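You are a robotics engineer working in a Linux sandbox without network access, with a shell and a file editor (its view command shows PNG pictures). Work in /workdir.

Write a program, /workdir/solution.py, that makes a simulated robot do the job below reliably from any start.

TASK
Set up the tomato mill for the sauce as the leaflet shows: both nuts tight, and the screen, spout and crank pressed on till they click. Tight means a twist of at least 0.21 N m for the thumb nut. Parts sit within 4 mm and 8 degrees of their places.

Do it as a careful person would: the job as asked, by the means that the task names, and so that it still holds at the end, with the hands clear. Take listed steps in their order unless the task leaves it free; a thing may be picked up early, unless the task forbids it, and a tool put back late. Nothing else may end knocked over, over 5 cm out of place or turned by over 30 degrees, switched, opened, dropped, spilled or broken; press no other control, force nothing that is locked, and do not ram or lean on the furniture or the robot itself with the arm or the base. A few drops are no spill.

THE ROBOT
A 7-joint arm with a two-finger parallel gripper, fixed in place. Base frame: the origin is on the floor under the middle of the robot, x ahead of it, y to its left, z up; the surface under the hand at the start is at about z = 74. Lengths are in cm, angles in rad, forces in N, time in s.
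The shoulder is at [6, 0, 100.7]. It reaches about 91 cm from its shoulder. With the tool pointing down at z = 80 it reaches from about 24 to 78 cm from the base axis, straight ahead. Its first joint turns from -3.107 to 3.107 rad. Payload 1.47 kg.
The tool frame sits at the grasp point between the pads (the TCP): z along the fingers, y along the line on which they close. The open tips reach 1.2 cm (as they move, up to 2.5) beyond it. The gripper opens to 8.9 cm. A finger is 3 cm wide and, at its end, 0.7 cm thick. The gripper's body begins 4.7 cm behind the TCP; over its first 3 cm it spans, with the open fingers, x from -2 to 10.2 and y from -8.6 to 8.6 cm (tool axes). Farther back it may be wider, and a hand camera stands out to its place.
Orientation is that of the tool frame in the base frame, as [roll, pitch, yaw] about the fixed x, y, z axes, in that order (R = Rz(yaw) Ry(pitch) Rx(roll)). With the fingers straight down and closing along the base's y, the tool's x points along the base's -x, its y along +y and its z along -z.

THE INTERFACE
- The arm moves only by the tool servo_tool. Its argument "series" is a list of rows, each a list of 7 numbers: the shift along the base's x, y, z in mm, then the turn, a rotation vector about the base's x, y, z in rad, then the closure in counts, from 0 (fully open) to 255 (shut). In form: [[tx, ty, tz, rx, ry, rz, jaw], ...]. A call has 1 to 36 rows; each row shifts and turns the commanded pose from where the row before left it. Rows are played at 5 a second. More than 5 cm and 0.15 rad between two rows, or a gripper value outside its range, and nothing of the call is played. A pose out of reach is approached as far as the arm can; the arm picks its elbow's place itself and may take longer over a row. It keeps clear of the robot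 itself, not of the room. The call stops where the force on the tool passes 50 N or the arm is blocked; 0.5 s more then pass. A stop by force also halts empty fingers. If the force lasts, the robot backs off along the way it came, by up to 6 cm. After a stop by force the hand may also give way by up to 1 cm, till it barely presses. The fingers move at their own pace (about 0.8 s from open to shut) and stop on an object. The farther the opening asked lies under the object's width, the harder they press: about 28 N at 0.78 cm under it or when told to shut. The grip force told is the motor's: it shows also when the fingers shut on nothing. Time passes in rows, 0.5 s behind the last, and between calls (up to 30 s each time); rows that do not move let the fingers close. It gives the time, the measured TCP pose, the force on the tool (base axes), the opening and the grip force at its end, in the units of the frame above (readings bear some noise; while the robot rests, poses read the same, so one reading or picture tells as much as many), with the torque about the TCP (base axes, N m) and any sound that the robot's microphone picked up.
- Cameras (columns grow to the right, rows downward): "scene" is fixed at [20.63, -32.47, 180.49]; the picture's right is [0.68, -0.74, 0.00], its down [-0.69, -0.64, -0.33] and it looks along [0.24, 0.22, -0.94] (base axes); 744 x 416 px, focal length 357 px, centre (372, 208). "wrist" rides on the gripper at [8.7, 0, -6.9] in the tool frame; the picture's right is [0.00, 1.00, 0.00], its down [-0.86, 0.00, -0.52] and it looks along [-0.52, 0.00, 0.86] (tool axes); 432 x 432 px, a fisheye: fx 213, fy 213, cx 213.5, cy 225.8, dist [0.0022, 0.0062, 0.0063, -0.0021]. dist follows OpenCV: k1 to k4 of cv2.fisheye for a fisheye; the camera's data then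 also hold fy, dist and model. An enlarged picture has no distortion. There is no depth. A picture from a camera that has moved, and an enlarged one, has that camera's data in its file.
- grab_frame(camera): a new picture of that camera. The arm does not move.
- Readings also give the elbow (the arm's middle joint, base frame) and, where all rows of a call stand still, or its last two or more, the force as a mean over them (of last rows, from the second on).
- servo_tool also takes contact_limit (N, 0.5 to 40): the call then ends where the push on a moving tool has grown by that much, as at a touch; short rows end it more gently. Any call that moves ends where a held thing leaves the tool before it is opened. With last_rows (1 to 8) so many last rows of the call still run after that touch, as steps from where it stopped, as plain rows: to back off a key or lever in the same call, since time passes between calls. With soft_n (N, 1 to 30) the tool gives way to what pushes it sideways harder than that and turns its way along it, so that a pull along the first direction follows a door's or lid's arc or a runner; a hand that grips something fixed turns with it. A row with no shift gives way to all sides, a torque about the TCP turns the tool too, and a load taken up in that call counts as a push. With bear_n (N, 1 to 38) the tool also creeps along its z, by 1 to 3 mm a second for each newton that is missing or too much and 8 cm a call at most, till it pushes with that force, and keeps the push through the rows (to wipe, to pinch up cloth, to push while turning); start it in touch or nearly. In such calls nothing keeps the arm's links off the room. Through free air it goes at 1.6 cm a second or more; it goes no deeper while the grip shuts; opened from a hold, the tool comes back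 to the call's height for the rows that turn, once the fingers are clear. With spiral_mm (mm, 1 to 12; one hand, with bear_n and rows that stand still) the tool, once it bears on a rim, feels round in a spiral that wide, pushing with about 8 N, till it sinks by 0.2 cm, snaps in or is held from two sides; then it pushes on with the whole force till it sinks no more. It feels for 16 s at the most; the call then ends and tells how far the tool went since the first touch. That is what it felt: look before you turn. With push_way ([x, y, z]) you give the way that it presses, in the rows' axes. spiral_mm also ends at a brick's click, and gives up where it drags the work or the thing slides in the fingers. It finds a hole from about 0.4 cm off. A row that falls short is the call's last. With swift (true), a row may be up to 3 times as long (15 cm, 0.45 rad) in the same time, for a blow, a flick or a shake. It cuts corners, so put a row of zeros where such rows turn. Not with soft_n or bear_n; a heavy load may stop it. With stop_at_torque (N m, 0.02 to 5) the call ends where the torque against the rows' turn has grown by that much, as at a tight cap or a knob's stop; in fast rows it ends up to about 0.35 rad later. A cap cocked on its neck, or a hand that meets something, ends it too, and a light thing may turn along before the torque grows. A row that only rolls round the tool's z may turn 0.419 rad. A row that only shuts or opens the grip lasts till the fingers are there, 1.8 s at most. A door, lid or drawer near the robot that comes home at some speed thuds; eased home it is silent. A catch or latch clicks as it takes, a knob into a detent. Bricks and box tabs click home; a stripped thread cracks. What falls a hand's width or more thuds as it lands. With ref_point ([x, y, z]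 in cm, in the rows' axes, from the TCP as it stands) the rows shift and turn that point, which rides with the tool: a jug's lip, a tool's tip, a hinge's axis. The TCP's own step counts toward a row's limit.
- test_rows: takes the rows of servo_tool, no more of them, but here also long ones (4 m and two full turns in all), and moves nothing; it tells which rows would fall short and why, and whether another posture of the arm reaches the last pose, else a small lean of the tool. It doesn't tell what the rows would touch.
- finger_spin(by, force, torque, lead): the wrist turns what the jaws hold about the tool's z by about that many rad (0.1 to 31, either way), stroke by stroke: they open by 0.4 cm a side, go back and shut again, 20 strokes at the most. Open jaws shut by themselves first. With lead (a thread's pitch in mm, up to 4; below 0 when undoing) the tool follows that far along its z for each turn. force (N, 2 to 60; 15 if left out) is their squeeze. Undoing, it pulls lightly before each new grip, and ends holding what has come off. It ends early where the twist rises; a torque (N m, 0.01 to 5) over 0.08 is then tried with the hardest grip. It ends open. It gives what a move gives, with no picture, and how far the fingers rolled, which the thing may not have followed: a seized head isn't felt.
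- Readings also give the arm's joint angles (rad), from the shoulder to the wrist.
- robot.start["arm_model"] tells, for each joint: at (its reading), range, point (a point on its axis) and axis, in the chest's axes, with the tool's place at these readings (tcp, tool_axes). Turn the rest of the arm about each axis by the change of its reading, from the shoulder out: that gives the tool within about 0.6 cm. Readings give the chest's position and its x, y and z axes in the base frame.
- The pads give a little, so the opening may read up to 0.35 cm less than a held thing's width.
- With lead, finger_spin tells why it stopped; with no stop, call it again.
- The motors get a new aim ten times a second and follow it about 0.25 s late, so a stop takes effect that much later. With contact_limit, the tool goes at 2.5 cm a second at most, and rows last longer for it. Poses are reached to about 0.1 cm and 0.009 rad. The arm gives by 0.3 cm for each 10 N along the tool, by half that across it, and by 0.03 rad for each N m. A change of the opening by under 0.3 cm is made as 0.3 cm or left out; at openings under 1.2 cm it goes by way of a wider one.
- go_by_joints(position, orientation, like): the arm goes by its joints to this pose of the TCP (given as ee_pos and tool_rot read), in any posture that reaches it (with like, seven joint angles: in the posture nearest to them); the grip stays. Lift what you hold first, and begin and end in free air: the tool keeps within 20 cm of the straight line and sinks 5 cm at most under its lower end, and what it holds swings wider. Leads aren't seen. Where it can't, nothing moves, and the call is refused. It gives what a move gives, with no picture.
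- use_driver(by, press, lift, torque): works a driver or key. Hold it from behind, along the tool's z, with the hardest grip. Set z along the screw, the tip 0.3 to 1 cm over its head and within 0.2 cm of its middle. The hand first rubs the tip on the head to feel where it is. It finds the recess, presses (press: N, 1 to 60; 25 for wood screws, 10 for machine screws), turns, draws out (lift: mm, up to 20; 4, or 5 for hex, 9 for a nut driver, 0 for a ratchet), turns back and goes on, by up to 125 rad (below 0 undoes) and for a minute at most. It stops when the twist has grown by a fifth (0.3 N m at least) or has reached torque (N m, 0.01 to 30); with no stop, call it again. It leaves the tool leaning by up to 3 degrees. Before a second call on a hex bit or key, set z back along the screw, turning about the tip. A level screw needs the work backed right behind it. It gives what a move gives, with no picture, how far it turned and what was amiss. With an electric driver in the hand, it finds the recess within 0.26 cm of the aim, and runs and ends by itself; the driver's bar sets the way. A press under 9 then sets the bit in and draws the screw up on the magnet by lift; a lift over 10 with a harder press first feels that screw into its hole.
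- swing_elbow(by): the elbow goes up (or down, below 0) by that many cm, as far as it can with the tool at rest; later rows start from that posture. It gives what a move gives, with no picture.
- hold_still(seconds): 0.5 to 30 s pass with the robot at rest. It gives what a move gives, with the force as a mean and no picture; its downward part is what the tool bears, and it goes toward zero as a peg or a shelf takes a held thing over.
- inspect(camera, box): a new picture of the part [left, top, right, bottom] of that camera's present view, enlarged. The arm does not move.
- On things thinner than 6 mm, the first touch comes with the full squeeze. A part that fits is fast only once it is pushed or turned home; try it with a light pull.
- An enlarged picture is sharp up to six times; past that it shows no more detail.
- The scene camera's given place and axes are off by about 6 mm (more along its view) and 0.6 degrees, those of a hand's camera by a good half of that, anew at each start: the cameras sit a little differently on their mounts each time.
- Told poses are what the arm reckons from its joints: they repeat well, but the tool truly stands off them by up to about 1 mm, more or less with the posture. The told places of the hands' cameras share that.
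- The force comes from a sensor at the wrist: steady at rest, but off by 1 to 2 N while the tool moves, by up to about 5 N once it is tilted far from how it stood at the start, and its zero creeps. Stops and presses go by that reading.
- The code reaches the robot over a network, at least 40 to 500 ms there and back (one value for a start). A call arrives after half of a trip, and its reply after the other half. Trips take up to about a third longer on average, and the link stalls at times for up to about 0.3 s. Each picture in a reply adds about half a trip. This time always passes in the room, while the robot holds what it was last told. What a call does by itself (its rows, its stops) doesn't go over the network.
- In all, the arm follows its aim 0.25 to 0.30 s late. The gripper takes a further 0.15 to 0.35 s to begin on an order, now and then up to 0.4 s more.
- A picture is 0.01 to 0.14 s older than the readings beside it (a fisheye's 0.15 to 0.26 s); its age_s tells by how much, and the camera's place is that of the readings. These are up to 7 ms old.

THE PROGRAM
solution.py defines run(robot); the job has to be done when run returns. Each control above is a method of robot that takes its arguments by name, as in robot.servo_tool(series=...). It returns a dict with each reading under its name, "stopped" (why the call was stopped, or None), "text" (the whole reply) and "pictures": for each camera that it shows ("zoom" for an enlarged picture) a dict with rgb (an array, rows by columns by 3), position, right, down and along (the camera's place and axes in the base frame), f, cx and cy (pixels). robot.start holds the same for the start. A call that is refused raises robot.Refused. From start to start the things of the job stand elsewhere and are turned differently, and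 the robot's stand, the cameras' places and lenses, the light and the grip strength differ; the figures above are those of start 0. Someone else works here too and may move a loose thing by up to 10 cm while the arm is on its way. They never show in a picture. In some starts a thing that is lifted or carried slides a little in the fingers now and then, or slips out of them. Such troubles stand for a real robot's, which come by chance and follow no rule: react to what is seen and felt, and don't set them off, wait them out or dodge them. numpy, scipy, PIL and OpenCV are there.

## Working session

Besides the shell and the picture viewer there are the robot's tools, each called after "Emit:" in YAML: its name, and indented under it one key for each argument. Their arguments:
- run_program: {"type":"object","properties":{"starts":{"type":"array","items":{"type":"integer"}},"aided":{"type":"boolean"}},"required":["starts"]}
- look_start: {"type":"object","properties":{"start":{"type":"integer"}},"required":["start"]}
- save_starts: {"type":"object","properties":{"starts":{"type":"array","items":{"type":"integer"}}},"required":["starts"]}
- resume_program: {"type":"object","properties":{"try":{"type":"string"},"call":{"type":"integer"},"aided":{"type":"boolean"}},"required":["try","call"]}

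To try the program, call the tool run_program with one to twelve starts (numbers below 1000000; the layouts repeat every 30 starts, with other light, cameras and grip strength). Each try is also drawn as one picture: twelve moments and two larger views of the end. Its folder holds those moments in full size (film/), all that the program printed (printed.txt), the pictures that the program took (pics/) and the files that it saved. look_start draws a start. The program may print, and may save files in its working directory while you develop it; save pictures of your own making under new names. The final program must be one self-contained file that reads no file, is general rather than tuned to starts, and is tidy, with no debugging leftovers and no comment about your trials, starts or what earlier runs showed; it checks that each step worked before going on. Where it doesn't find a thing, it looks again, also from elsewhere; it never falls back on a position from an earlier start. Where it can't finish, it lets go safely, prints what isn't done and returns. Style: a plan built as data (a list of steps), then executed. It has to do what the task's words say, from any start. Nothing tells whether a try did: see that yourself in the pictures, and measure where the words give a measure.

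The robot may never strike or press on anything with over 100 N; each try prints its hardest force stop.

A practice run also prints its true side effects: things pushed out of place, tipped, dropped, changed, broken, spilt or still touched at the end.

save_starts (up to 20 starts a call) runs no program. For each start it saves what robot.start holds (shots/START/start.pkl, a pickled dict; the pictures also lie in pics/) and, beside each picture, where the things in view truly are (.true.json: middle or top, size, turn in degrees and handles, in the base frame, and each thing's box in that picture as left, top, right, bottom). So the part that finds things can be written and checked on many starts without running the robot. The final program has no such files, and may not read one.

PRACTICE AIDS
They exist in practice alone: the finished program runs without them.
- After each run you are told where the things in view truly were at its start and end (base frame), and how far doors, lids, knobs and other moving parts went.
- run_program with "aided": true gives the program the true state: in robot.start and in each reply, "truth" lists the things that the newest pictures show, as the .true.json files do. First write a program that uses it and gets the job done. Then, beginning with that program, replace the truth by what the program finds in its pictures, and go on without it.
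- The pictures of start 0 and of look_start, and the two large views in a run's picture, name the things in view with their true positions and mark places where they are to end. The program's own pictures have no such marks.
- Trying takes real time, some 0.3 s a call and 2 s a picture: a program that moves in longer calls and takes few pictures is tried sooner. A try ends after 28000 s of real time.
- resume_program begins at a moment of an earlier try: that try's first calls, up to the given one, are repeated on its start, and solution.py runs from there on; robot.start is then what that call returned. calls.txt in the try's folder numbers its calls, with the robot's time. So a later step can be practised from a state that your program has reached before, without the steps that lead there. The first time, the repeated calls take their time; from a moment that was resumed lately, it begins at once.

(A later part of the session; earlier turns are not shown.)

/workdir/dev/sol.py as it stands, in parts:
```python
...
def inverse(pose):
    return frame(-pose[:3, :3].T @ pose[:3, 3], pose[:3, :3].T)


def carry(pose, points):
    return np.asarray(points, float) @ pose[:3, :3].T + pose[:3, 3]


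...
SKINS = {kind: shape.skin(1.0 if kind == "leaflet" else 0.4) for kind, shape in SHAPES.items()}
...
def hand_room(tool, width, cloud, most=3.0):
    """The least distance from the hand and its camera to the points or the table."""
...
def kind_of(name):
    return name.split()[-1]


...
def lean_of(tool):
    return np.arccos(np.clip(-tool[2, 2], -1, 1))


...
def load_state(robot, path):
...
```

```bash
cd /workdir/dev; cat > /tmp/w2.py <<'E'
exec(open('/workdir/dev/sol.py').read())
np.set_printoptions(precision=2, suppress=True, linewidth=200)
for s in (131, 153, 220):
    b = load_state(None, f'/workdir/runs/051_start1005/state_t{s}.pkl'); t = b.arm.tool
    print('lean', lean_of(t), {n: round(hand_room(t, b.arm.width, carry(p, SKINS[kind_of(n)]), 2.0),2) for n, p in b.poses.items()}, 'cup in tool', carry(inverse(t), b.poses['cup'][:3,3]), (inverse(t) @ b.poses['cup'])[:3,2])
    for n in ('near nut', 'far nut', 'pusher'): print(n, carry(inverse(t), b.poses[n][:3,3]))
E
python3 /tmp/w2.py; grep -n "#12[4-9]\|#13[01]" ../runs/051_start1005/log.txt | cut -c1-260;  grep -A32 "PARKED crank" ../runs/051_start1011/log.txt | cut -c1-200; tail -30 ../runs/051_start1005/printed.txt | cut -c1-200
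```

```text
lean 0.8696474362953578 {'base': np.float64(0.62), 'leaflet': np.float64(1.42), 'hopper': np.float64(1.42), 'rack': np.float64(1.42), 'worm': np.float64(1.42), 'screen': np.float64(1.42), 'spout': np.float64(1.42), 'bowl': np.float64(1.42), 'rest': np.float64(1.42), 'crank': np.float64(1.42), 'bush': np.float64(1.42), 'housing': np.float64(1.42), 'pusher': np.float64(1.42), 'far nut': np.float64(1.42), 'near nut': np.float64(1.42), 'cup': np.float64(0.82)} cup in tool [2.21 0.08 5.59] [-0.61 -0.   -0.8 ]
near nut [-10.     7.6   -2.15]
far nut [-6.56  2.99  0.37]
pusher [-3.16  8.28  5.94]
lean 0.8675409668316006 {'base': np.float64(0.4), 'leaflet': np.float64(1.72), 'hopper': np.float64(1.72), 'rack': np.float64(1.72), 'worm': np.float64(1.72), 'screen': np.float64(1.72), 'spout': np.float64(1.72), 'bowl': np.float64(1.72), 'rest': np.float64(1.72), 'crank': np.float64(1.72), 'bush': np.float64(1.72), 'housing': np.float64(1.72), 'pusher': np.float64(1.72), 'far nut': np.float64(1.72), 'near nut': np.float64(1.72), 'cup': np.float64(0.89)} cup in tool [ 1.97 -0.01  5.73] [-0.61  0.   -0.8 ]
near nut [-10.24   7.55  -1.95]
far nut [-6.8   2.92  0.55]
pusher [-3.37  8.19  6.13]
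lean 0.8670298806473696 {'base': np.float64(0.47), 'leaflet': np.float64(1.64), 'rack': np.float64(1.64), 'worm': np.float64(1.64), 'screen': np.float64(1.64), 'spout': np.float64(1.64), 'bowl': np.float64(1.64), 'rest': np.float64(1.64), 'crank': np.float64(1.64), 'bush': np.float64(1.64), 'hopper': np.float64(1.64), 'housing': np.float64(1.64), 'pusher': np.float64(1.64), 'far nut': np.float64(1.64), 'near nut': np.float64(1.64), 'cup': np.float64(0.82)} cup in tool [2.05 0.1  5.69] [-0.61 -0.   -0.8 ]
near nut [-10.1    7.6   -2.08]
far nut [-12.92   3.72  -6.36]
pusher [-3.33  8.3   6.01]
121:  #124 hold_ t276 r861  {'seconds': 0.5} [20.38 44.7  87.44] F [0.4 0.3 0.8] T [ 0.06  0.08 -0.03] w 7.390 0.100  mean force: [0.46, 0.39, 0.74]
123:  #126 servo t281 r866 [ 5.09 -6.43 -6.97] {'contact_limit': 5} [25.49 38.34 80.42] F [0.  0.3 1.3] T [0.11 0.09 0.01] w 7.390 0.200  
125:  #128 servo t282 r867 [0. 0. 0.]  [25.47 38.37 80.44] F [-0.1  0.3  1.2] T [0.1  0.06 0.02] w 7.390 0.100  mean force: [-0.05, 0.34, 1.24]
126:  #129 servo t285 r869 [ 2.09 -2.63 -2.92] {'contact_limit': 5} [26.8  36.75 78.51] F [-0.8  0.3  1.5] T [0.1  0.03 0.05] w 7.390 0.000  stopped in row 8: the force on the tool changed by as much as was asked; the commanded pose now lies on the row's line,
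128:  #130 hold_ t286 r870  {'seconds': 0.5} [26.79 36.75 78.51] F [-0.5  0.1  1.1] T [0.1  0.06 0.02] w 7.390 0.100  mean force: [-0.66, 0.18, 1.18]
PARKED crank [50.34 25.53 75.2 ] yaw -30.0
  #629 servo t1314 r2129 [0. 0. 0.]  [47.02 22.98 77.02] F [-0.5  0.4  1.2] T [-0.06 -0.06  0.  ] w 1.720 0.000  mean force: [-0.55, 0.46, 1.05]
  #630 servo t1316 r2130 [-0.02 -0.04  4.  ]  [46.98 22.96 81.07] F [-0.6  0.5  0.6] T [-0.07 -0.06  0.  ] w 1.720 0.000  
  #631 servo t1317 r2131 [-0.02 -0.04  4.  ]  [46.97 22.86 85.04] F [-0.2  0.6  1.2] T [-0.08 -0.02  0.  ] w 1.720 0.000  
  #632 servo t1319 r2133 [0. 0. 0.]  [46.97 22.85 85.01] F [-0.6  0.4  0.8] T [-0.04 -0.08  0.01] w 8.880 0.000  mean force: [-0.61, 0.34, 0.74]
  #633 go_by t1321 r2134   [50.98 29.94 89.  ] F [-0.4  0.4  0.8] T [ 0.03 -0.03  0.05] w 8.880 0.000 [ 0.69  0.73 -0.02  1.2  -0.17  1.68 -0.36] 
  #634 hold_ t1322 r2135  {'seconds': 0.5} [50.98 29.91 88.97] F [-0.5  0.5  1. ] T [ 0.03 -0.05  0.06] w 8.880 0.000  mean force: [-0.54, 0.42, 0.93]
 fit112 crank share 0.71 [50.32 25.45 75.17] yaw -29.8 moved [ 0.04 -0.01 -0.03] [ 0.11 -0.11  0.24]  n1 first 0.71
  #636 servo t1327 r2139 [-2.16 -3.81 -7.89] {'contact_limit': 5} [48.89 26.09 81.05] F [-0.4  0.7  1.2] T [ 0.03 -0.04  0.07] w 8.880 0.100  
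 fit113 crank share 0.65 [50.27 25.44 75.16] yaw -30.0 moved [-0.04 -0.03 -0.01] [-0.07 -0.04 -0.27]  n1 first 0.65
  #638 servo t1329 r2142 [0. 0. 0.]  [48.87 26.04 81.01] F [-0.6  0.8  1. ] T [ 0.   -0.07  0.08] w 1.680 0.100  mean force: [-0.6, 0.65, 1.18]
  #639 servo t1332 r2144 [-1.12 -1.88 -3.95] {'contact_limit': 5} [47.76 24.17 77.06] F [-0.5  0.7  1.1] T [ 0.01 -0.05  0.07] w 1.680 0.100  
  #640 servo t1333 r2145 [0. 0. 0.]  [47.77 24.18 77.08] F [-0.2  0.5  1.3] T [ 0.01 -0.01  0.08] w 0.690 27.300  mean force: [-0.39, 0.69, 1.16]
  #641 servo t1337 r2148 [0.74 1.3  5.81] {'contact_limit': 15} [48.59 25.51 82.95] F [-0.5  0.5  0.1] T [ 0.03 -0.06  0.07] w 0.710 28.000  
  #642 go_by t1338 r2150   [48.52 25.58 96.18] F [-0.6  0.5  0.3] T [ 0.03 -0.08  0.07] w 0.710 27.400 [ 0.65  0.49 -0.01  1.38 -0.19  1.73 -0.39] 
  #643 go_by t1340 r2152   [45.88 44.12 92.98] F [0.  0.3 0.5] T [-0.06 -0.02 -0.01] w 0.710 27.500 [ 0.75  0.34  0.01  1.75  0.28  0.92 -0.48] 
  #644 go_by t1342 r2154   [47.38 46.9  96.19] F [-0.6  0.5 -0.1] T [-0.11 -0.05 -0.1 ] w 0.710 27.500 [ 0.76  0.2   0.15  2.13  0.7   0.09 -0.54] 
  #645 go_by t1344 r2156   [47.35 30.   98.71] F [-0.8  0.7 -0.1] T [-0.13  0.01 -0.13] w 0.710 28.200 [ 0.96  0.05  0.07  2.48  1.21 -0.7  -0.66] 
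  #646 go_by t1346 r2158   [54.82 23.62 84.19] F [-0.8  0.5  0.3] T [-0.12  0.05 -0.09] w 0.710 28.300 [ 0.48  0.53  0.14  2.52  0.4  -0.99 -0.11] 
  #647 hold_ t1347 r2160  {'seconds': 0.5} [54.81 23.64 84.23] F [-0.7  0.4  0.1] T [-0.12  0.05 -0.09] w 0.710 27.800  mean force: [-0.73, 0.43, 0.21]
 fit114 crank share 0.62 [57.09 22.56 86.53] yaw -75.0 moved [-0.02  0.08  0.01] [0.29 0.3  0.18]  n14 first 0.62
TRUTH crank err [ 0.02 -0.04  0.02] tilt 89 c [56.1, 26.3, 83.1]
 fit115 bowl+bush+cup+nut+housing+nut+screen+spout+worm share 0.72 [ 0.12  0.08 -0.12] yaw 0.0 moved [-0.05  0.02  0.01] [ 0.05 -0.11  0.02]  0.2s
  #650 servo t1349 r2164 [-0.04  0.11  0.02]  [54.84 23.75 84.22] F [-0.7  0.3  0.2] T [-0.1   0.05 -0.07] w 0.710 27.800  
  #651 servo t1353 r2169 [ 0.76 -2.77 -0.  ] {'contact_limit': 5} [55.51 21.11 84.2 ] F [-0.8  0.5  0. ] T [-0.12  0.02 -0.11] w 0.710 28.200  
 fit116 crank share 0.72 [57.8  20.07 86.5 ] yaw -74.7 moved [ 0. -0.  0.] [-0.01 -0.06  0.11]  n1 first 0.72
TRUTH crank err [ 0.    0.03 -0.04] tilt 90 c [56.8, 23.7, 83.1]
  #653 servo t1355 r2172 [0. 0. 0.]  [55.51 21.13 84.18] F [-0.8  0.5  0. ] T [-0.11  0.01 -0.11] w 1.720 0.300  mean force: [-0.76, 0.47, 0.14]
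  #654 servo t1356 r2174 [-3.34 -0.92  2.  ]  [52.23 20.18 86.26] F [-0.6  0.2  0.5] T [-0.07  0.02 -0.06] w 1.720 0.200  
  #655 servo t1357 r2175 [-3.34 -0.92  2.  ]  [48.89 19.24 88.18] F [-0.4  0.4  1. ] T [-0.1   0.09 -0.08] w 1.720 0.000  
  #656 servo t1359 r2176 [0. 0. 0.]  [48.92 19.26 88.17] F [-0.6  0.3  0.6] T [-0.08  0.04 -0.07] w 8.880 0.100  mean force: [-0.55, 0.38, 0.56]
 fit117 bowl+bush+cup+nut+housing+nut+screen+spout+worm share 0.69 [ 0.22 -0.21 -0.12] yaw 0.0 moved [-0.02 -0.02 -0.  ] [-0.09 -0.15  0.05]  0.3s
 fit118 crank share 0.09 [57.84 20.34 86.57] yaw -74.7 moved [-0.31  0.05  0.03] [ 0.6  -5.85 -0.07]  n2 first 0.06
cup: the cup did not come along
cup: the hand met something on its way to the cup
cup: the hand met something on its way to the cup
cup: the hand met something on its way to the cup
cup: the hand met something on its way to the cup
cup: the hand met something on its way to the cup
cup: the hand met something on its way to the cup
Stopped: the cup could not be fitted. Not done: cup, housing, far nut, near nut, worm, screen, spout, bush, crank, hopper, pusher.
```

```bash
cd /workdir/runs; sed -n '/== step bush/,/DROPPED crank/p' 051_start1011/log.txt | grep -v "go_by\|hold_" | sed 's/ T \[[^]]*\]//; s/the commanded pose.*//; s/ r[0-9]* / /; s/mean force.*//' | cut -c1-170 | tail -62 | head -42; echo; sed -n '/== step crank/,/== step hopper/p' 051_start1006/log.txt | grep -v "go_by\|hold_" | sed 's/ T \[[^]]*\]//; s/the commanded pose.*//; s/ r[0-9]* / /; s/mean force.*//' | cut -c1-170 | head -26
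```

```text
TROUBLE the bush is not where it was
== state t438 at call 438
  #440 servo t1006 [0. 0. 0.]  [38.35 30.42 89.07] F [-0.2  0.1  0.7] w 8.830 0.100  
  #441 servo t1008 [0. 0. 4.]  [38.29 30.39 93.04] F [-0.2  0.5  0.4] w 8.830 0.000  
  #442 servo t1009 [0. 0. 4.]  [38.3  30.42 97.07] F [0.1 0.3 1. ] w 8.830 0.000  
  #443 servo t1010 [0. 0. 0.]  [38.3  30.44 97.06] F [-0.1  0.2  0.7] w 8.830 0.100  
 fit87 rest+crank+bush share 0.79 [37.07 35.3  73.89] yaw -70.5 moved [ 0.39  0.35 -0.02] [ 0.14 -0.01  1.25]  n2 first 0.79
  #450 servo t1020 [0. 0. 0.]  [38.87 35.14 97.05] F [-0.5  0.2  0.8] w 8.830 0.100  
 fit88 bush share 0.81 [39.2  29.41 76.88] yaw -70.5 moved [0.06 0.05 0.01] [-0.    0.15  0.02]  n1 first 0.81
  #454 servo t1029 [ 0.08 -0.06 -5.55] {'contact_limit': 5} [38.98 30.23 83.53] F [-0.2  0.1  0.8] w 8.830 0.100  
 fit89 bush share 0.79 [39.19 29.41 76.89] yaw -70.5 moved [ 0.   -0.01  0.01] [-0.    0.07 -0.04]  n1 first 0.79
  #456 servo t1031 [0. 0. 0.]  [38.98 30.23 83.51] F [-0.1  0.3  0.7] w 3.600 0.100  
  #457 servo t1033 [-0.02  0.   -4.49] {'contact_limit': 5} [39.01 30.2  79.04] F [-0.1  0.1  0.8] w 3.600 0.000  
  #458 servo t1035 [0. 0. 0.]  [39.01 30.22 79.03] F [-0.1  0.4  0.7] w 2.200 28.400  
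  #459 servo t1038 [ 0.   -0.01  6.  ] {'contact_limit': 15} [39.01 30.19 85.04] F [-0.3  0.3  0.3] w 2.200 28.100  
  #461 servo t1042 [ 0.8  -0.96  1.  ]  [39.93 29.3  89.27] F [-0.1  0.4  0.8] w 3.360 0.100  heard: thud
  #462 servo t1043 [0. 0. 0.]  [39.93 29.3  89.27] F [-0.1  0.4  0.7] w 0.000 23.000  
DROPPED bush 0.120 [40.1  28.49 87.13] [([39.4, 29.0, 77.0], 80)]
TROUBLE the bush has slipped out of the fingers
== state t466 at call 466
  #468 servo t1050 [0. 0. 0.]  [39.93 29.3  89.27] F [-0.1  0.5  0.6] w 1.080 0.100  
  #469 servo t1052 [-0.01 -0.01  4.  ]  [39.92 29.29 93.28] F [-0.1  0.2  0.4] w 1.080 0.000  
  #470 servo t1053 [-0.01 -0.01  4.  ]  [39.88 29.28 97.34] F [-0.1  0.3  0.4] w 1.080 0.100  
  #471 servo t1055 [0. 0. 0.]  [39.87 29.3  97.3 ] F [-0.2  0.2  0.4] w 8.880 0.200  
 fit90 bush share 0.89 [39.49 29.07 76.97] yaw 113.6 moved [0.28 0.22 0.15] [  16.33    0.47 -175.17]  n13 first 0.89
  #478 servo t1066 [0. 0. 0.]  [41.54 28.7  98.72] F [-0.2  0.3  0.8] w 8.880 0.000  
 fit91 bush share 0.75 [39.42 29.07 76.95] yaw 113.6 moved [ 0.04  0.06 -0.01] [ 0.    0.65 -0.03]  n1 first 0.75
  #482 servo t1072 [-1.06  0.81 -5.74] {'contact_limit': 5} [40.74 27.64 83.21] F [0.  0.3 0.7] w 8.880 0.100  
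 fit92 bush share 0.76 [39.42 29.08 76.96] yaw 113.6 moved [ 0.   -0.01  0.01] [-0.01  0.05  0.07]  n1 first 0.76
  #484 servo t1074 [0. 0. 0.]  [40.76 27.63 83.23] F [0.  0.4 0.7] w 3.680 0.100  
  #485 servo t1077 [-0.71  0.53 -4.41] {'contact_limit': 5} [39.99 28.2  78.76] F [-0.1  0.3  0.7] w 3.680 0.000  
  #486 servo t1078 [0. 0. 0.]  [40.07 28.25 78.89] F [0.9 0.7 3.1] w 2.090 27.700  
  #487 servo t1082 [ 0.48 -0.34  5.97] {'contact_limit': 15} [40.57 27.76 84.73] F [-0.2  0.3  0.2] w 2.090 28.000  
 fit93 bush share 0.51 [56.91 23.45 86.88] yaw -74.6 moved [-0.06 -0.03 -0.39] [ 0.01 -0.8  -0.01]  n6 first 0.51
TRUTH bush err [ 0.01  0.05 -0.01] tilt 95 c [56.9, 23.4, 86.9]
 fit94 bowl+cup+nut+housing+nut+screen+spout+worm share 0.58 [-0.11  0.14  0.01] yaw -0.1 moved [-0.06  0.03 -0.  ] [ 0.01  0.02 -0.09]  0.2s
  #495 servo t1093 [-0.07  0.08 -0.39]  [56.83 24.26 88.17] F [-0.1  0.5  0.7] w 2.090 28.100  
  #496 servo t1099 [ 1.42 -5.17 -0.  ] {'contact_limit': 5} [58.11 19.53 88.29] F [0.2 1.6 1.1] w 2.090 28.300  stopped in row 27: the force on the tool changed by as muc
 fit95 bush share 0.63 [58.15 18.84 86.71] yaw -75.0 moved [ 0.02 -0.   -0.16] [0.   3.53 0.04]  n6 first 0.54
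TRUTH bush err [0.05 0.14 0.12] tilt 96 c [58.1, 18.7, 86.6]
  #498 servo t1101 [0. 0. 0.]  [58.11 19.49 88.19] F [-0.1  0.5  0.8] w 3.080 0.200  
  #499 servo t1103 [0.41 0.06 3.98]  [58.48 19.57 92.23] F [-0.1  0.4  0.7] w 3.080 0.100  

== step crank
  #502 servo t1044 [0. 0. 0.]  [51.86 12.51 96.53] F [-0.3 -0.7  0.2] w 8.880 0.100  
 fit97 crank share 0.59 [34.19 31.86 77.  ] yaw -80.1 moved [ 0.07 -0.25  0.01] [ 0.03  0.12 -0.52]  n1 first 0.59
  #506 servo t1054 [-5.36 -1.08 -7.01] {'contact_limit': 5} [33.83 33.39 82.  ] F [ 0.3 -1.5  0.1] w 8.880 0.000  
 fit98 crank share 0.53 [34.24 31.88 77.05] yaw -80.0 moved [-0.01  0.06  0.05] [-0.01 -0.16  0.05]  n1 first 0.53
  #508 servo t1056 [0. 0. 0.]  [33.86 33.38 81.98] F [ 0.3 -1.5 -0.1] w 1.600 0.100  
  #509 servo t1058 [-2.59 -0.44 -3.57] {'contact_limit': 5} [31.17 32.87 78.28] F [ 0.2 -1.3  0.1] w 1.600 0.100  
  #510 servo t1060 [0. 0. 0.]  [31.26 32.91 78.44] F [0.7 0.1 2.1] w 0.720 28.000  
  #511 servo t1063 [1.86 0.33 5.7 ] {'contact_limit': 15} [33.02 33.32 84.03] F [ 0.4 -1.4 -0.7] w 0.720 27.600  
 fit99 crank share 0.83 [50.07 15.55 86.6 ] yaw -74.9 moved [-0.05  0.07 -0.07] [-0.11  0.17  0.09]  n1 first 0.83
TRUTH crank err [-0.02  0.02 -0.04] tilt 90 c [49.1, 19.2, 83.2]
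 fit100 bowl+bush+cup+nut+housing+nut+screen+spout+worm share 0.74 [-0.05  0.07  0.03] yaw 0.0 moved [-0.    0.05 -0.  ] [0.01 0.03 0.  ]  0.3s
  #519 servo t1074 [ 0.03  0.13 -0.06]  [48.35 16.87 83.77] F [-0.4  1.4 -0.9] w 0.720 27.800  
  #520 servo t1078 [ 0.75 -2.76 -0.  ] {'contact_limit': 5} [49.06 14.19 83.79] F [-0.8  1.9 -1.2] w 0.720 27.700  
 fit101 crank share 0.81 [50.8 13.  86.6] yaw -75.0 moved [ 0.    0.   -0.01] [-0.05  0.04  0.06]  n1 first 0.81
TRUTH crank err [ 0.01 -0.03 -0.04] tilt 90 c [49.8, 16.7, 83.2]
  #522 servo t1080 [0. 0. 0.]  [49.07 14.18 83.78] F [-0.7  1.8 -0.7] w 1.720 0.100  
  #523 servo t1081 [-3.05 -0.85  2.44]  [45.98 13.39 86.14] F [-0.8  1.8 -0.5] w 1.720 0.100  
  #524 servo t1082 [0. 0. 0.]  [46.01 13.32 86.21] F [-0.7  1.9 -0.3] w 1.720 0.000  
 fit102 bowl+bush+cup+nut+housing+nut+screen+spout+worm share 0.72 [ 0.09 -0.08 -0.03] yaw 0.1 moved [-0.02  0.05  0.01] [-0.04 -0.06  0.08]  0.5s
 fit103 crank share 0.47 [50.79 13.06 86.58] yaw -75.0 moved [-0.05  0.02  0.  ] [ 0.35 -4.45 -0.23]  n2 first 0.43
CHECK crank 0.467 [-0.24  0.02  0.  ]
TRUTH crank err [ 0.    0.06 -0.05] tilt 95 c [49.9, 16.4, 82.9]
  #527 servo t1085 [0. 0. 0.]  [46.01 13.32 86.2 ] F [-0.6  1.8 -0.3] w 4.000 0.000  
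  #531 servo t1093 [ 0.34 -1.24 -5.04] {'contact_limit': 5} [50.39 14.45 90.16] F [-0.6  0.1 -0.3] w 4.000 0.000  
  #533 servo t1095 [ 0.05 -0.19 -0.78] {'contact_limit': 5} [50.47 14.31 89.43] F [-0.5  0.4 -0.2] w 4.000 0.000  
```

```bash
cd /workdir/runs; sed -n '/DROPPED near nut/,$p' 051_start1001/log.txt | grep "fit\|TROUB" | cut -c1-170 | head -12;  sed -n '/DROPPED far nut/,$p' 051_start1000/log.txt | grep "fit\|TROUB\|RUMM" | cut -c1-170 | head -22; ls 051_start1001 | head -30; sed -n 50,80p ../dev/src/9_dbg.py
```

```text
TROUBLE the near nut has slipped out of the fingers
 fit57 nut share 0.04 [30.79 60.46 73.41] yaw 0.5 moved [-0.31  0.01 -0.6 ] [ 0.59 10.06  0.42]  n13 first 0.04
 fit58 nut share 0.47 [46.3  46.59 75.24] yaw -119.6 moved [ 2.11  2.18 -0.11] [  -2.01   -0.01 -179.72]  n52 first 0.11
 fit59 nut share 0.78 [55.81 55.06 75.82] yaw -90.0 moved [-0.2  -0.1   1.02] [-126.74  126.8     0.15]  n78 first 0.70
 fit60 nut share 0.12 [55.72 54.88 75.79] yaw -90.0 moved [ 0.18 -0.09 -0.03] [-0.9  -1.34 -0.02]  n1 first 0.12
TROUBLE the near nut is not where it was
 fit61 nut share 0.86 [55.76 55.1  75.93] yaw -90.0 moved [-0.04 -0.05  0.11] [ 0.06  0.07 -0.  ]  n13 first 0.86
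 fit62 nut share 0.14 [55.93 55.28 75.93] yaw -90.0 moved [-0.18  0.16 -0.  ] [0.49 2.15 0.03]  n1 first 0.14
TROUBLE the near nut is not where it was
 fit63 nut share 0.87 [55.77 55.12 75.91] yaw -90.0 moved [-0.03  0.01 -0.02] [0.16 0.12 0.01]  n13 first 0.87
 fit64 hopper share 0.88 [68.46  9.88 73.97] yaw -0.3 moved [ 0.05  0.01 -0.02] [-0.12 -0.09 -0.32]  n2 first 0.88
 fit65 pusher share 0.56 [38.81 28.23 73.98] yaw 0.2 moved [-0.04  0.04 -0.01] [-0.02  0.01  0.2 ]  n2 first 0.56
TROUBLE the far nut has slipped out of the fingers
 fit43 nut share 0.20 [59.5   6.31 87.25] yaw -74.8 moved [0.38 0.62 3.56] [ 7.56  1.85 -0.26]  n5 first 0.16
 fit44 nut share 0.86 [46.64  7.96 74.01] yaw 110.7 moved [ 0.92 -1.29 -1.3 ] [ 0.63  0.64 41.02]  n78 first 0.17
TROUBLE no grip on the far nut is in reach
 fit45 nut share 0.64 [47.1   7.22 75.39] yaw 24.0 moved [-0.69 -0.51 -0.45] [   8.91   -7.52 -152.08]  n13 first 0.00
 fit46 nut share 0.14 [47.25  8.26 76.49] yaw 58.1 moved [ 0.48  0.32 -0.02] [-0.24 -0.26  0.06]  n1 first 0.14
TROUBLE the far nut is not where it was
 fit47 nut share 0.64 [46.67  7.44 76.  ] yaw -92.5 moved [-0.21 -0.62 -0.57] [  16.33   28.89 -149.12]  n13 first 0.53
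 fit48 hopper share 0.77 [ 48.59 -41.96  73.94] yaw -1.0 moved [-0.02  0.02 -0.01] [-0.04  0.08 -1.18]  n2 first 0.77
 fit49 pusher share 0.54 [33.83 -4.74 73.96] yaw 0.3 moved [-0.03  0.02 -0.03] [-0.03  0.08  0.28]  n2 first 0.54
 fit50 nut share 0.78 [ 36.19 -15.19  73.95] yaw -120.4 moved [ 0.05  0.02 -0.08] [   0.45    0.06 -120.34]  n13 first 0.77
 fit51 nut share 0.64 [46.67  7.58 76.16] yaw -61.1 moved [-0.08  0.4   0.25] [-14.91 -11.01  30.7 ]  n13 first 0.26
TROUBLE no grip on the far nut is in reach
 fit52 nut share 0.65 [46.56  7.47 75.52] yaw -88.6 moved [ 0.14 -0.19 -0.63] [ 11.65  -1.58 -23.62]  n13 first 0.21
TROUBLE no grip on the far nut is in reach
 fit53 nut share 0.56 [46.7   7.48 76.37] yaw -26.2 moved [0.44 0.87 0.74] [  -0.69  -15.1  -146.67]  n13 first 0.00
TROUBLE no grip on the far nut is in reach
 fit54 nut share 0.44 [46.99  8.1  74.93] yaw -116.2 moved [ 0.2   0.37 -1.22] [ 23.45  -6.05 -81.09]  n13 first 0.29
 fit55 nut share 0.34 [55.42  0.22 75.29] yaw 89.6 moved [2.14 0.6  0.12] [-0.04 -3.4   0.56]  n26 first 0.00
 fit56 nut share 0.32 [60.49  0.75 75.23] yaw 18.4 moved [-0.04  0.92 -0.07] [ 0.03  0.12 30.78]  n39 first 0.13
 fit57 nut share 0.32 [51.24 10.27 83.66] yaw -78.1 moved [4.86 1.02 7.92] [ 12.6   -0.22 175.38]  n13 first 0.18
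 fit58 nut share 0.72 [ 67.26 -17.31  75.99] yaw 29.5 moved [ 0.06 -0.05 -0.01] [  -0.16   -0.12 -150.52]  n78 first 0.71
calls.txt
film
film.png
fits
log.txt
pics
printed.txt
solution.py
state_0.pkl
state_1.pkl
state_2.pkl
state_3.pkl
state_4.pkl
state_t192.pkl
state_t303.pkl
state_t344.pkl
state_t358.pkl
state_t387.pkl
state_t401.pkl
state_t415.pkl
state_t429.pkl
state_t88.pkl
trouble191.jpg
trouble302.jpg
trouble343.jpg
trouble357.jpg
trouble386.jpg
trouble400.jpg
trouble414.jpg
trouble428.jpg
def draw(pic, bodies, screens=(), col=(0, 255, 0), im=None, k=1):
    if im is None:
        im = np.ascontiguousarray(pic.rgb[:, :, ::-1].astype(np.uint8))
        if k != 1: im = cv2.resize(im, None, fx=k, fy=k, interpolation=cv2.INTER_CUBIC)
    if bodies:
        pts, _ = pic.outline(bodies, max(0.08, 5 / pic.scale(bodies[0][1][:3, 3])), screens)
        px = pic.project(pts)
        for u, v in px[pic.holds(px)]: cv2.circle(im, (int(round(((u + .5) * k - .5) * 16)), int(round(((v + .5) * k - .5) * 16))), 11, col, -1, cv2.LINE_AA, 4)
    return im

_fit = fit
NFIT = [0]
def fit(members, pose, pictures, slack, pivot=None, reaches=(0.3, 0.15, 0.08), screens=(), camera_slack=(0,)*6):
    t = time.time()
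    m = _fit(members, pose, pictures, slack, pivot, reaches, screens, camera_slack)
    if QUIET: FITS.append(((members, pose, pictures, slack, pivot, reaches, screens, camera_slack), m)); return m
    return record(m, t, members, pose, pictures, slack, pivot, reaches, screens, camera_slack)
def record(m, t, members, pose, pictures, slack, pivot, reaches, screens, camera_slack, note=''):
    NFIT[0] += 1
    pv = frame(pose[:3, 3]) if pivot is None else pivot
    d = twist_of(inverse(pv) @ m.pose @ inverse(pose) @ pv)
    log(f' fit{NFIT[0]}', '+'.join(k for k, _ in members), f'share {m.share:.2f}', pose_str(m.pose), 'moved', d[:3], np.degrees(d[3:]), ('fix ' + str(twist_of(m.fix).round(4).tolist())) if any(camera_slack) else '', note or f'{time.time()-t:.1f}s')
    os.makedirs('fits', exist_ok=True)
    ims = []
    for p in pictures[:4]:
        im = draw(p.taken_from(p.pose @ m.fix), [(k, m.pose @ pl) for k, pl in members], screens)
        cv2.putText(im, f'{NFIT[0]} {members[0][0]} {m.share:.2f}', (3, 14), 0, .5, (0, 255, 255), 1); ims.append(im)
    pk = [dict({k: v for k, v in vars(p).items() if k not in ('rgb', 'cache', 'hand')}, jpg=cv2.imencode('.jpg', p.rgb.astype(np.uint8), [1, 97, cv2.IMWRITE_JPEG_SAMPLING_FACTOR, cv2.IMWRITE_JPEG_SAMPLING_FACTOR_444])[1], blocks=p.hand[0].blocks, tool=p.hand[1]) for p in pictures]
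    pickle.dump(dict(members=members, pose=pose, pictures=pk, slack=slack, pivot=pivot, reaches=reaches, screens=screens, camera_slack=camera_slack, out=m.pose, share=m.share, fix=m.fix), open(f'fits/{NFIT[0]:03d}.pkl', 'wb'))
    if ims: cv2.imwrite(f'fits/{NFIT[0]:03d}.jpg', np.hstack(ims), [1, 88])
    return m
```

```bash
cd /workdir/runs; python3 ../dev/mont.py 3 0.7 051_start1001/fits/059.jpg 051_start1001/fits/060.jpg 051_start1001/fits/062.jpg 051_start1000/fits/044.jpg 051_start1000/fits/045.jpg 051_start1000/fits/047.jpg; sed -n 130,262p ../dev/src/3_see.py
```

```text
    """A fitted pose, the share of its edges that were met, and the camera's correction."""
    pose: np.ndarray
    share: float
    fix: np.ndarray


def share_of(match):
    return match.share


def fit(members, pose, pictures, slack, pivot=None, reaches=(0.3, 0.15, 0.08), screens=(), camera_slack=(0,) * 6):
    """Moves a rigid group of (kind, pose in the group) until its edges lie on those of the pictures.

    `slack` tells how far it may shift along and turn about the axes of `pivot`; with `camera_slack`
    the camera's mounting is fitted too.
    """
    pivot = frame(pose[:3, 3]) if pivot is None else pivot
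    slack = np.r_[slack, camera_slack]
    free = np.flatnonzero(slack)
    x, share = np.zeros(12), 0.0

    def motion(values):
        return pivot @ twist(values[:6]) @ inverse(pivot)

    for reach in reaches:
        rows, offsets, weights, widths, trust = [], [], [], [], []
        bodies = [(kind, motion(x) @ pose @ place) for kind, place in members]
        for picture in pictures:
            view = picture.taken_from(picture.pose @ twist(x[6:]))
            scale = view.scale(pivot[:3, 3])
            points, normals = view.outline(bodies, max(5 / scale, 0.1), screens)
            pixels = view.project(points)
            inside = view.holds(pixels)
            if inside.sum() < 8:
                continue
            points, normals, pixels = carry(inverse(motion(x)), points[inside]), normals[inside], pixels[inside]
            nudged = [picture.taken_from(picture.pose @ twist(near[6:])).project(carry(motion(near), points))
                      for near in x + 1e-3 * np.eye(12)[free]]
            rows.append(((nudged - pixels) * normals).sum(2).T / 1e-3)
            width = np.clip(reach * scale, 2.5, 30)
            o, w = view.edge_offsets(pixels, normals, width)
            offsets.append(o)
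            weights.append(w)
            widths.append(np.full((len(o), 1), width))
            trust.append(np.full((len(o), 1), min(1.0, 16 / len(o)) / max(0.5, 0.02 * scale) ** 2))
        if not rows:
            return Match(pose, 0.0, np.eye(4))
        rows, offsets, weights, widths, trust = map(np.vstack, (rows, offsets, weights, widths, trust))
        step, prior = np.zeros(len(free)), 1 / slack[free] ** 2
        for narrow in (0.6, 0.5, 0.4, 0.3, 0.3, 0.25):
            sigma = np.maximum(widths * narrow, 0.9)
            belief = weights * np.exp(-0.5 * ((offsets - (rows @ step)[:, None]) / sigma) ** 2)
            share = belief.max(1).mean()
            belief *= trust / (belief.sum(1, keepdims=True) + 0.15)
            step = np.linalg.solve(rows.T @ (rows * belief.sum(1, keepdims=True)) + np.diag(prior),
                                   rows.T @ (belief * offsets).sum(1) - prior * x[free])
        x[free] += step
    return Match(motion(x) @ pose, share, twist(x[6:]))


def scan(members, poses, shifts, pictures, grain, screens=(), count=90):
    """Edge scores, rows for the poses of a group and columns for shifts of them."""
    scores = np.zeros((len(poses), len(shifts)))
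    middle = shifts.mean(0)
    length = sum(SHAPES[kind].length for kind, _ in members)
    for i, pose in enumerate(poses):
        total, seen = 0.0, 0.0
        bodies = [(kind, shifted(pose, middle) @ place) for kind, place in members]
        for picture in pictures:
            points, normals = picture.outline(bodies, length / count / 1.6, screens, hand=False)
            bins = np.round(np.arctan2(normals[:, 1], normals[:, 0]) * 8 / np.pi).astype(int) % 8
            v, u, inside = picture.shows(points + (shifts - middle)[:, None])
            total = total + (picture.edge_map(grain * picture.scale(bodies[0][1][:3, 3]))[bins, v, u] * inside).sum(1)
            seen = seen + inside.sum(1)
        scores[i] = total / np.maximum(seen, 0.5 * count)
    return scores


def patch(centre, radius, step):
    """Level shifts on a grid that fill a disc."""
    line = np.arange(-(radius // step), radius // step + 1) * step
    grid = np.stack(np.meshgrid(line, line, [0.0]), -1).reshape(-1, 3)
    return grid[np.linalg.norm(grid, axis=1) <= radius + 1e-6] + (centre[0], centre[1], 0)


def spun(pose, angle, about=None):
    """The pose turned round the vertical through its origin or through that point."""
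    pivot = frame(pose[:3, 3] if about is None else about)
    return pivot @ upright(0, 0, 0, angle) @ inverse(pivot) @ pose


def tints(picture):
    """Log brightness, red over green and green over blue, all measured against the table top."""
    if "tints" not in picture.cache:
        log = np.log(picture.blurred(1.0) + 6)
        values = np.dstack([log.mean(2), log[..., 0] - log[..., 1], log[..., 1] - log[..., 2]])
        top = patch(picture.eye, 45, 1.5) + TABLE * EZ
        v, u, inside = picture.shows(top[np.hypot(top[:, 0], top[:, 1]) > 42])
        sample = values[v[inside], u[inside]] if inside.sum() > 30 else values.reshape(-1, 3)
        warm = sample[:, 1] + sample[:, 2]
        low, high = np.percentile(warm, (40, 85))
        picture.cache["tints"] = values - np.median(sample[(warm >= low) & (warm <= high)], 0)
    return picture.cache["tints"]


TINTS = {
    "white": lambda light, red, yellow: (light > 0.0) & (red + yellow < -0.25),
    "grey": lambda light, red, yellow: (light > -0.7) & (red + yellow < -0.2),
    "black": lambda light, red, yellow: (light < -0.15) & (red + yellow < -0.2),
    "steel": lambda light, red, yellow: red + yellow < -0.2,
    "brass": lambda light, red, yellow: yellow - red > 0.25,
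    "beech": lambda light, red, yellow: (light > -0.1) & (red < -0.02) & (yellow > -0.2),
    "red": lambda light, red, yellow: red > 0.3,
}


def tinted(pictures, points, tint):
    """For each point, the share of its views that show the tint."""
    hits, views = 0.0, 0.0
    for picture in pictures:
        v, u, inside = picture.shows(points)
        hits = hits + (TINTS[tint](*np.moveaxis(tints(picture)[v, u], -1, 0)) & inside)
        views = views + inside
    return hits / np.maximum(views, 1)


def ring(r, z, count=6):
    a = np.arange(count) * 2 * np.pi / count
    return np.column_stack([r * np.cos(a), r * np.sin(a), np.full(count, z)])


def spine(axis, first, last):
    return np.outer(np.linspace(first, last, 5), axis)
```

View /tmp/m0.png

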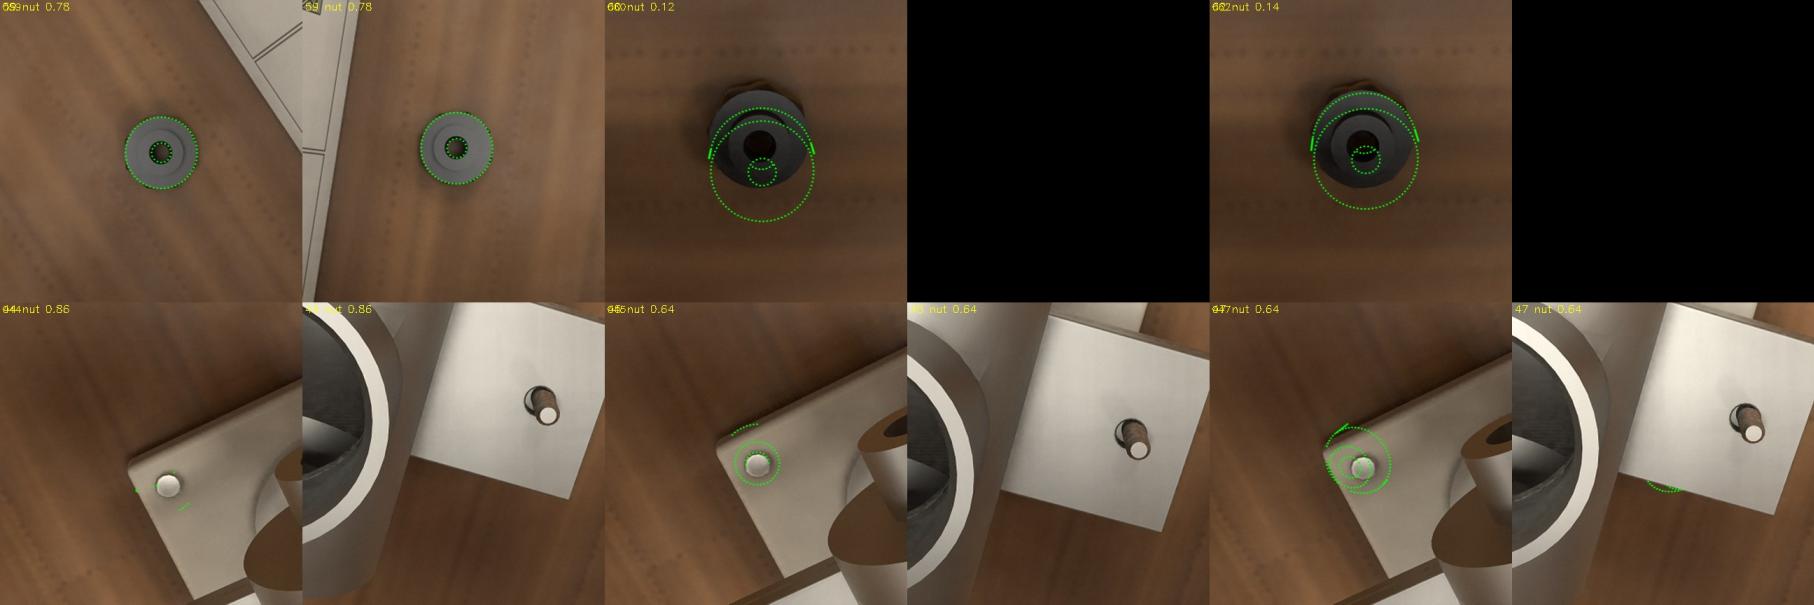

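```bash
cd /workdir/dev; sed -n '/^class Shape/,$p' src/1_geom.py; sed -n '/^def seek/,$p' src/3_see.py; sed -n 112,141p src/9_dbg.py; cat dryall; cat x5.py
```

```text
class Shape:
    """A body of turned surfaces and blocks, which knows the edges that it shows to an eye."""

    def __init__(self):
        self.cones, self.blocks, self.rims, self.flanks, self.bars, self.curves = [], [], [], [], [], []

    def lathe(self, origin, axis, profile):
        """Profile rows: (along, radius, marks); 'o' draws the circle, '-' the flank to the next row."""
        origin, axis = np.array(origin, float), np.array(axis, float)
        for i, (t, r, marks) in enumerate(profile):
            if "o" in marks:
                self.rims.append((origin + t * axis, axis, r))
            if i + 1 < len(profile):
                cone = (origin, axis, t, r, *profile[i + 1][:2])
                self.cones.append(cone)
                if "-" in marks:
                    self.flanks.append(cone)
        return self

    def block(self, low, high, faces=""):
        """Faces whose borders are drawn: X, Y, Z for the high side, x, y, z for the low one."""
        ends = np.array([low, high], float)
        self.blocks.append(ends)
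        for face in faces:
            k = "xyz".index(face.lower())
            corners = np.empty((4, 3))
            corners[:, k] = ends[int(face.isupper()), k]
            corners[:, (k + 1) % 3] = ends[[0, 1, 1, 0], (k + 1) % 3]
            corners[:, (k + 2) % 3] = ends[[0, 0, 1, 1], (k + 2) % 3]
            self.bars += [(corners[i], corners[i - 1]) for i in range(4)]
        return self

    @property
    def length(self):
        """Of all its edges together."""
        return (sum(2 * np.pi * r for _, _, r in self.rims) + sum(2 * abs(cone[4] - cone[2]) for cone in self.flanks)
                + sum(np.linalg.norm(b - a) for a, b in self.bars) + sum(length for _, length in self.curves))

    def skin(self, gap=0.4):
        """Points all over the surface."""
        def steps(a, b):
            return np.linspace(a, b, int(abs(b - a) / gap) + 2)

        points = []
        for origin, axis, t0, r0, t1, r1 in self.cones:
            u, v = across(axis)
            for s in np.linspace(0, 1, int(np.hypot(t1 - t0, r1 - r0) / gap) + 2):
                r = r0 + s * (r1 - r0)
                a = np.linspace(0, 2 * np.pi, int(2 * np.pi * r / gap) + 3)[1:, None]
                points.append(origin + (t0 + s * (t1 - t0)) * axis + r * (np.cos(a) * u + np.sin(a) * v))
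        for low, high in self.blocks:
            grid = np.stack(np.meshgrid(*map(steps, low, high)), -1).reshape(-1, 3)
            points.append(grid[((grid == low) | (grid == high)).any(1)])
        return np.vstack(points)

    def edges(self, eye, gap):
        """Points on the edges that the body itself leaves in view, and their tangents."""
        points, tangents, nudges = [], [], []

        def spread(length, least):
            count = max(least, int(length / gap))
            return (np.arange(count)[:, None] + 0.5) / count

        def line(a, b, nudge):
            s = spread(np.linalg.norm(b - a), 2)
            points.append(a + s * (b - a))
            tangents.append(unit(b - a) + 0 * s)
            nudges.append(nudge + 0 * s)

        for centre, axis, r in self.rims:
            u, v = across(axis)
            a = 2 * np.pi * spread(2 * np.pi * r, 10)
            points.append(centre + r * (np.cos(a) * u + np.sin(a) * v))
            tangents.append(np.cos(a) * v - np.sin(a) * u)
            nudges.append(0 * points[-1])
        for origin, axis, t0, r0, t1, r1 in self.flanks:
            height = (eye - origin) @ axis
            out = eye - origin - height * axis
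            away = np.linalg.norm(out) + 1e-6
            cos = (r0 + (r1 - r0) / (t1 - t0) * (height - t0)) / away
            for side in (-1, 1):
                c = np.clip(cos, -1, 1)
                radial = (c * out + side * np.sqrt(1 - c * c) * cross(axis, out)) / away
                nudge = radial * (0.04 if abs(cos) < 1 else -0.3)
                line(origin + t0 * axis + r0 * radial, origin + t1 * axis + r1 * radial, nudge)
        for a, b in self.bars:
            line(a, b, np.zeros(3))
        for curve, length in self.curves:
            s = spread(length, 12)[:, 0]
            points.append(curve(s))
            tangents.append(unit(curve(s + 1e-4) - points[-1]))
            nudges.append(0 * points[-1])
        points, tangents = np.vstack(points), np.vstack(tangents)
        seen = ~self.hides(points + np.vstack(nudges), eye)
        return points[seen], tangents[seen]

    def hides(self, points, eye, margin=0.0):
        """Which of the points this body hides from the eye."""
        far = np.linalg.norm(eye - points, axis=1)
        way = (eye - points) / far[:, None]
        hidden = np.zeros(len(points), bool)
        with np.errstate(divide="ignore", invalid="ignore"):
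            for low, high in self.blocks:
                a, b = (low - margin - points) / way, (high + margin - points) / way
                enter, leave = np.minimum(a, b).max(1), np.maximum(a, b).min(1)
                hidden |= (leave - np.maximum(enter, 0) > 0.03) & (enter < far)
            for origin, axis, t0, r0, t1, r1 in self.cones:
                h, dh = (points - origin) @ axis, way @ axis
                p, d = points - origin - np.outer(h, axis), way - np.outer(dh, axis)
                if abs(t1 - t0) < 1e-6:
                    s = (t0 - h) / dh
                    r = np.linalg.norm(p + s[:, None] * d, axis=1)
                    hidden |= (s > 0.03) & (s < far) & (r > min(r0, r1)) & (r < max(r0, r1) + margin)
                    continue
                slope = (r1 - r0) / (t1 - t0)
                r, dr = r0 + margin + slope * (h - t0), slope * dh
                a, b, c = (d * d).sum(1) - dr * dr, (p * d).sum(1) - r * dr, (p * p).sum(1) - r * r
                root = np.sqrt(b * b - a * c)
                for s in ((-b - root) / a, (root - b) / a):
                    t = h + s * dh
                    hidden |= (s > 0.03) & (s < far) & (t > min(t0, t1)) & (t < max(t0, t1))
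        return hidden
def seek(look, members, centre, radius, allowed, pictures, most=4):
    """The best distinct poses, with their scores, for a thing that rests at an allowed place round the centre."""
    step, middle = 1.1 * look.grain, inverse(look.rest)[:3, 3]
    line = np.arange(-(radius // step), radius // step + 1) * step
    grid = np.stack(np.meshgrid(line + centre[0], line + centre[1], [0.0], indexing="ij"), -1)[:, :, 0]
    open_ground, heights = allowed(grid), carry(look.rest, look.spots)[:, 2].round(1)
    layers = {z: tinted(pictures, grid + (TABLE + z) * EZ, look.tint) for z in set(heights)}
    tiles = np.add.outer(1000 * (np.arange(len(line)) // 22), np.arange(len(line)) // 22)
    leads = []
    for yaw in np.arange(look.yaws) * 2 * np.pi / look.yaws:
        stand = upright(0, 0, TABLE, yaw) @ look.rest
        offsets = np.round(carry(stand, look.spots)[:, :2] / step).astype(int)
        colour = open_ground * np.mean([np.roll(layers[z], -offset, (0, 1)) for z, offset in zip(heights, offsets)], 0)
        good = colour > 0.4
        for tile in np.unique(tiles[good]):
            chosen = good & (tiles == tile)
            leads.append((colour[chosen], stand, grid[chosen]))
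    found = []
    for colour, stand, places in leads:
        scores = scan(members, [stand], places, pictures, look.grain)[0] * (0.5 + 0.5 * colour)
        found.append((scores.max(), shifted(stand, places[scores.argmax()])))
    best = []
    for score, pose in sorted(found, key=lambda item: -item[0]):
        if len(best) < most and all(apart(carry(pose, middle), carry(other, middle)) > 2
                                    or angle_between(pose, other) > 0.5 for _, other in best):
            best.append((score, pose))
    return best
def snap(b, tag, points=None):
    p = b.camera.wide() if points is None else b.camera.zoom(points)
    cv2.imwrite(f'{tag}.jpg', np.hstack([draw(p, []), draw(p, [(k, q) for k, q in b.bodies([b.held]) if k != 'leaflet'] + ([(kind_of(b.held), b.arm.tool @ b.in_hand)] if b.held else []))]))

def load_fit(path):
    d = pickle.load(open(path, 'rb')); ps = []
    for k in d['pictures']:
        p = Picture.__new__(Picture); vars(p).update(k); p.rgb = cv2.imdecode(k['jpg'], 1).astype(np.float32); p.cache = {}
        sh = Shape(); sh.blocks = k['blocks']; p.hand = (sh, k['tool']); ps.append(p)
    d['pictures'] = ps
    return d

MIDS = {k: (v.min(0) + v.max(0)) / 2 for k, v in SKINS.items()}
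def truth_log(b, name, pose):
    if not QUIET: _truth_log(b, name, pose)
def _truth_log(b, name, pose):
    k = kind_of(name); c = carry(pose, MIDS[k])
    ts = [t for t in (b.arm.robot.truth or []) if k in t['name'] and 'rest' not in t['name']]
    if ts:
        t = min(ts, key=lambda t: np.linalg.norm(c - t['centre']))
        log('TRUTH', name, 'err', c - t['centre'], 'tilt', t['tilt'], 'c', t['centre'])

def keep(pics, name):
    pickle.dump([dict({k: v for k, v in vars(p).items() if k not in ('cache', 'hand', 'rgb')}, rgb=p.rgb.astype(np.uint8), blocks=p.hand[0].blocks, tool=p.hand[1]) for p in pics], open(name, 'wb'))
def unkeep(name):
    ps = []
    for k in pickle.load(open(name, 'rb')):
        p = Picture.__new__(Picture); vars(p).update(k); p.rgb = k['rgb'].astype(np.float32); p.cache = {}
        sh = Shape(); sh.blocks = k['blocks']; p.hand = (sh, k['tool']); ps.append(p)
    return ps
#!/bin/bash
cd /workdir/dev; export OMP_NUM_THREADS=1
timeout 1500 python3 dry.py "$1[0::2]" > /tmp/d0.txt 2>&1 &
timeout 1500 python3 dry.py "$1[1::2]" > /tmp/d1.txt 2>&1; wait
cat /tmp/d0.txt /tmp/d1.txt | sort -n | awk 'NF>2' | cut -c1-330
def run(robot):
    b = load_state(robot, STATE); fitters = {}
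    try:
        for i, step in list(enumerate(PLAN))[FIRST:LAST]:
            save_state(b, i); log('== step', step.part)
            f = fitters[step.part] = Fitter(b, step)
            carry_out(f, (lambda: f.fail('resumed')) if i == FIRST and '_t' in STATE else f.attempt)
        if LAST == 12:
            save_state(b, 12); log('== review')
            for name in TO_REVIEW:
                f = fitters.get(name) or Fitter(b, STEPS[name]); f.tight = True
                carry_out(f, f.review)
        log('ALL DONE')
    except (Trouble, Hopeless) as t:
        give_up(b); print(t)
```

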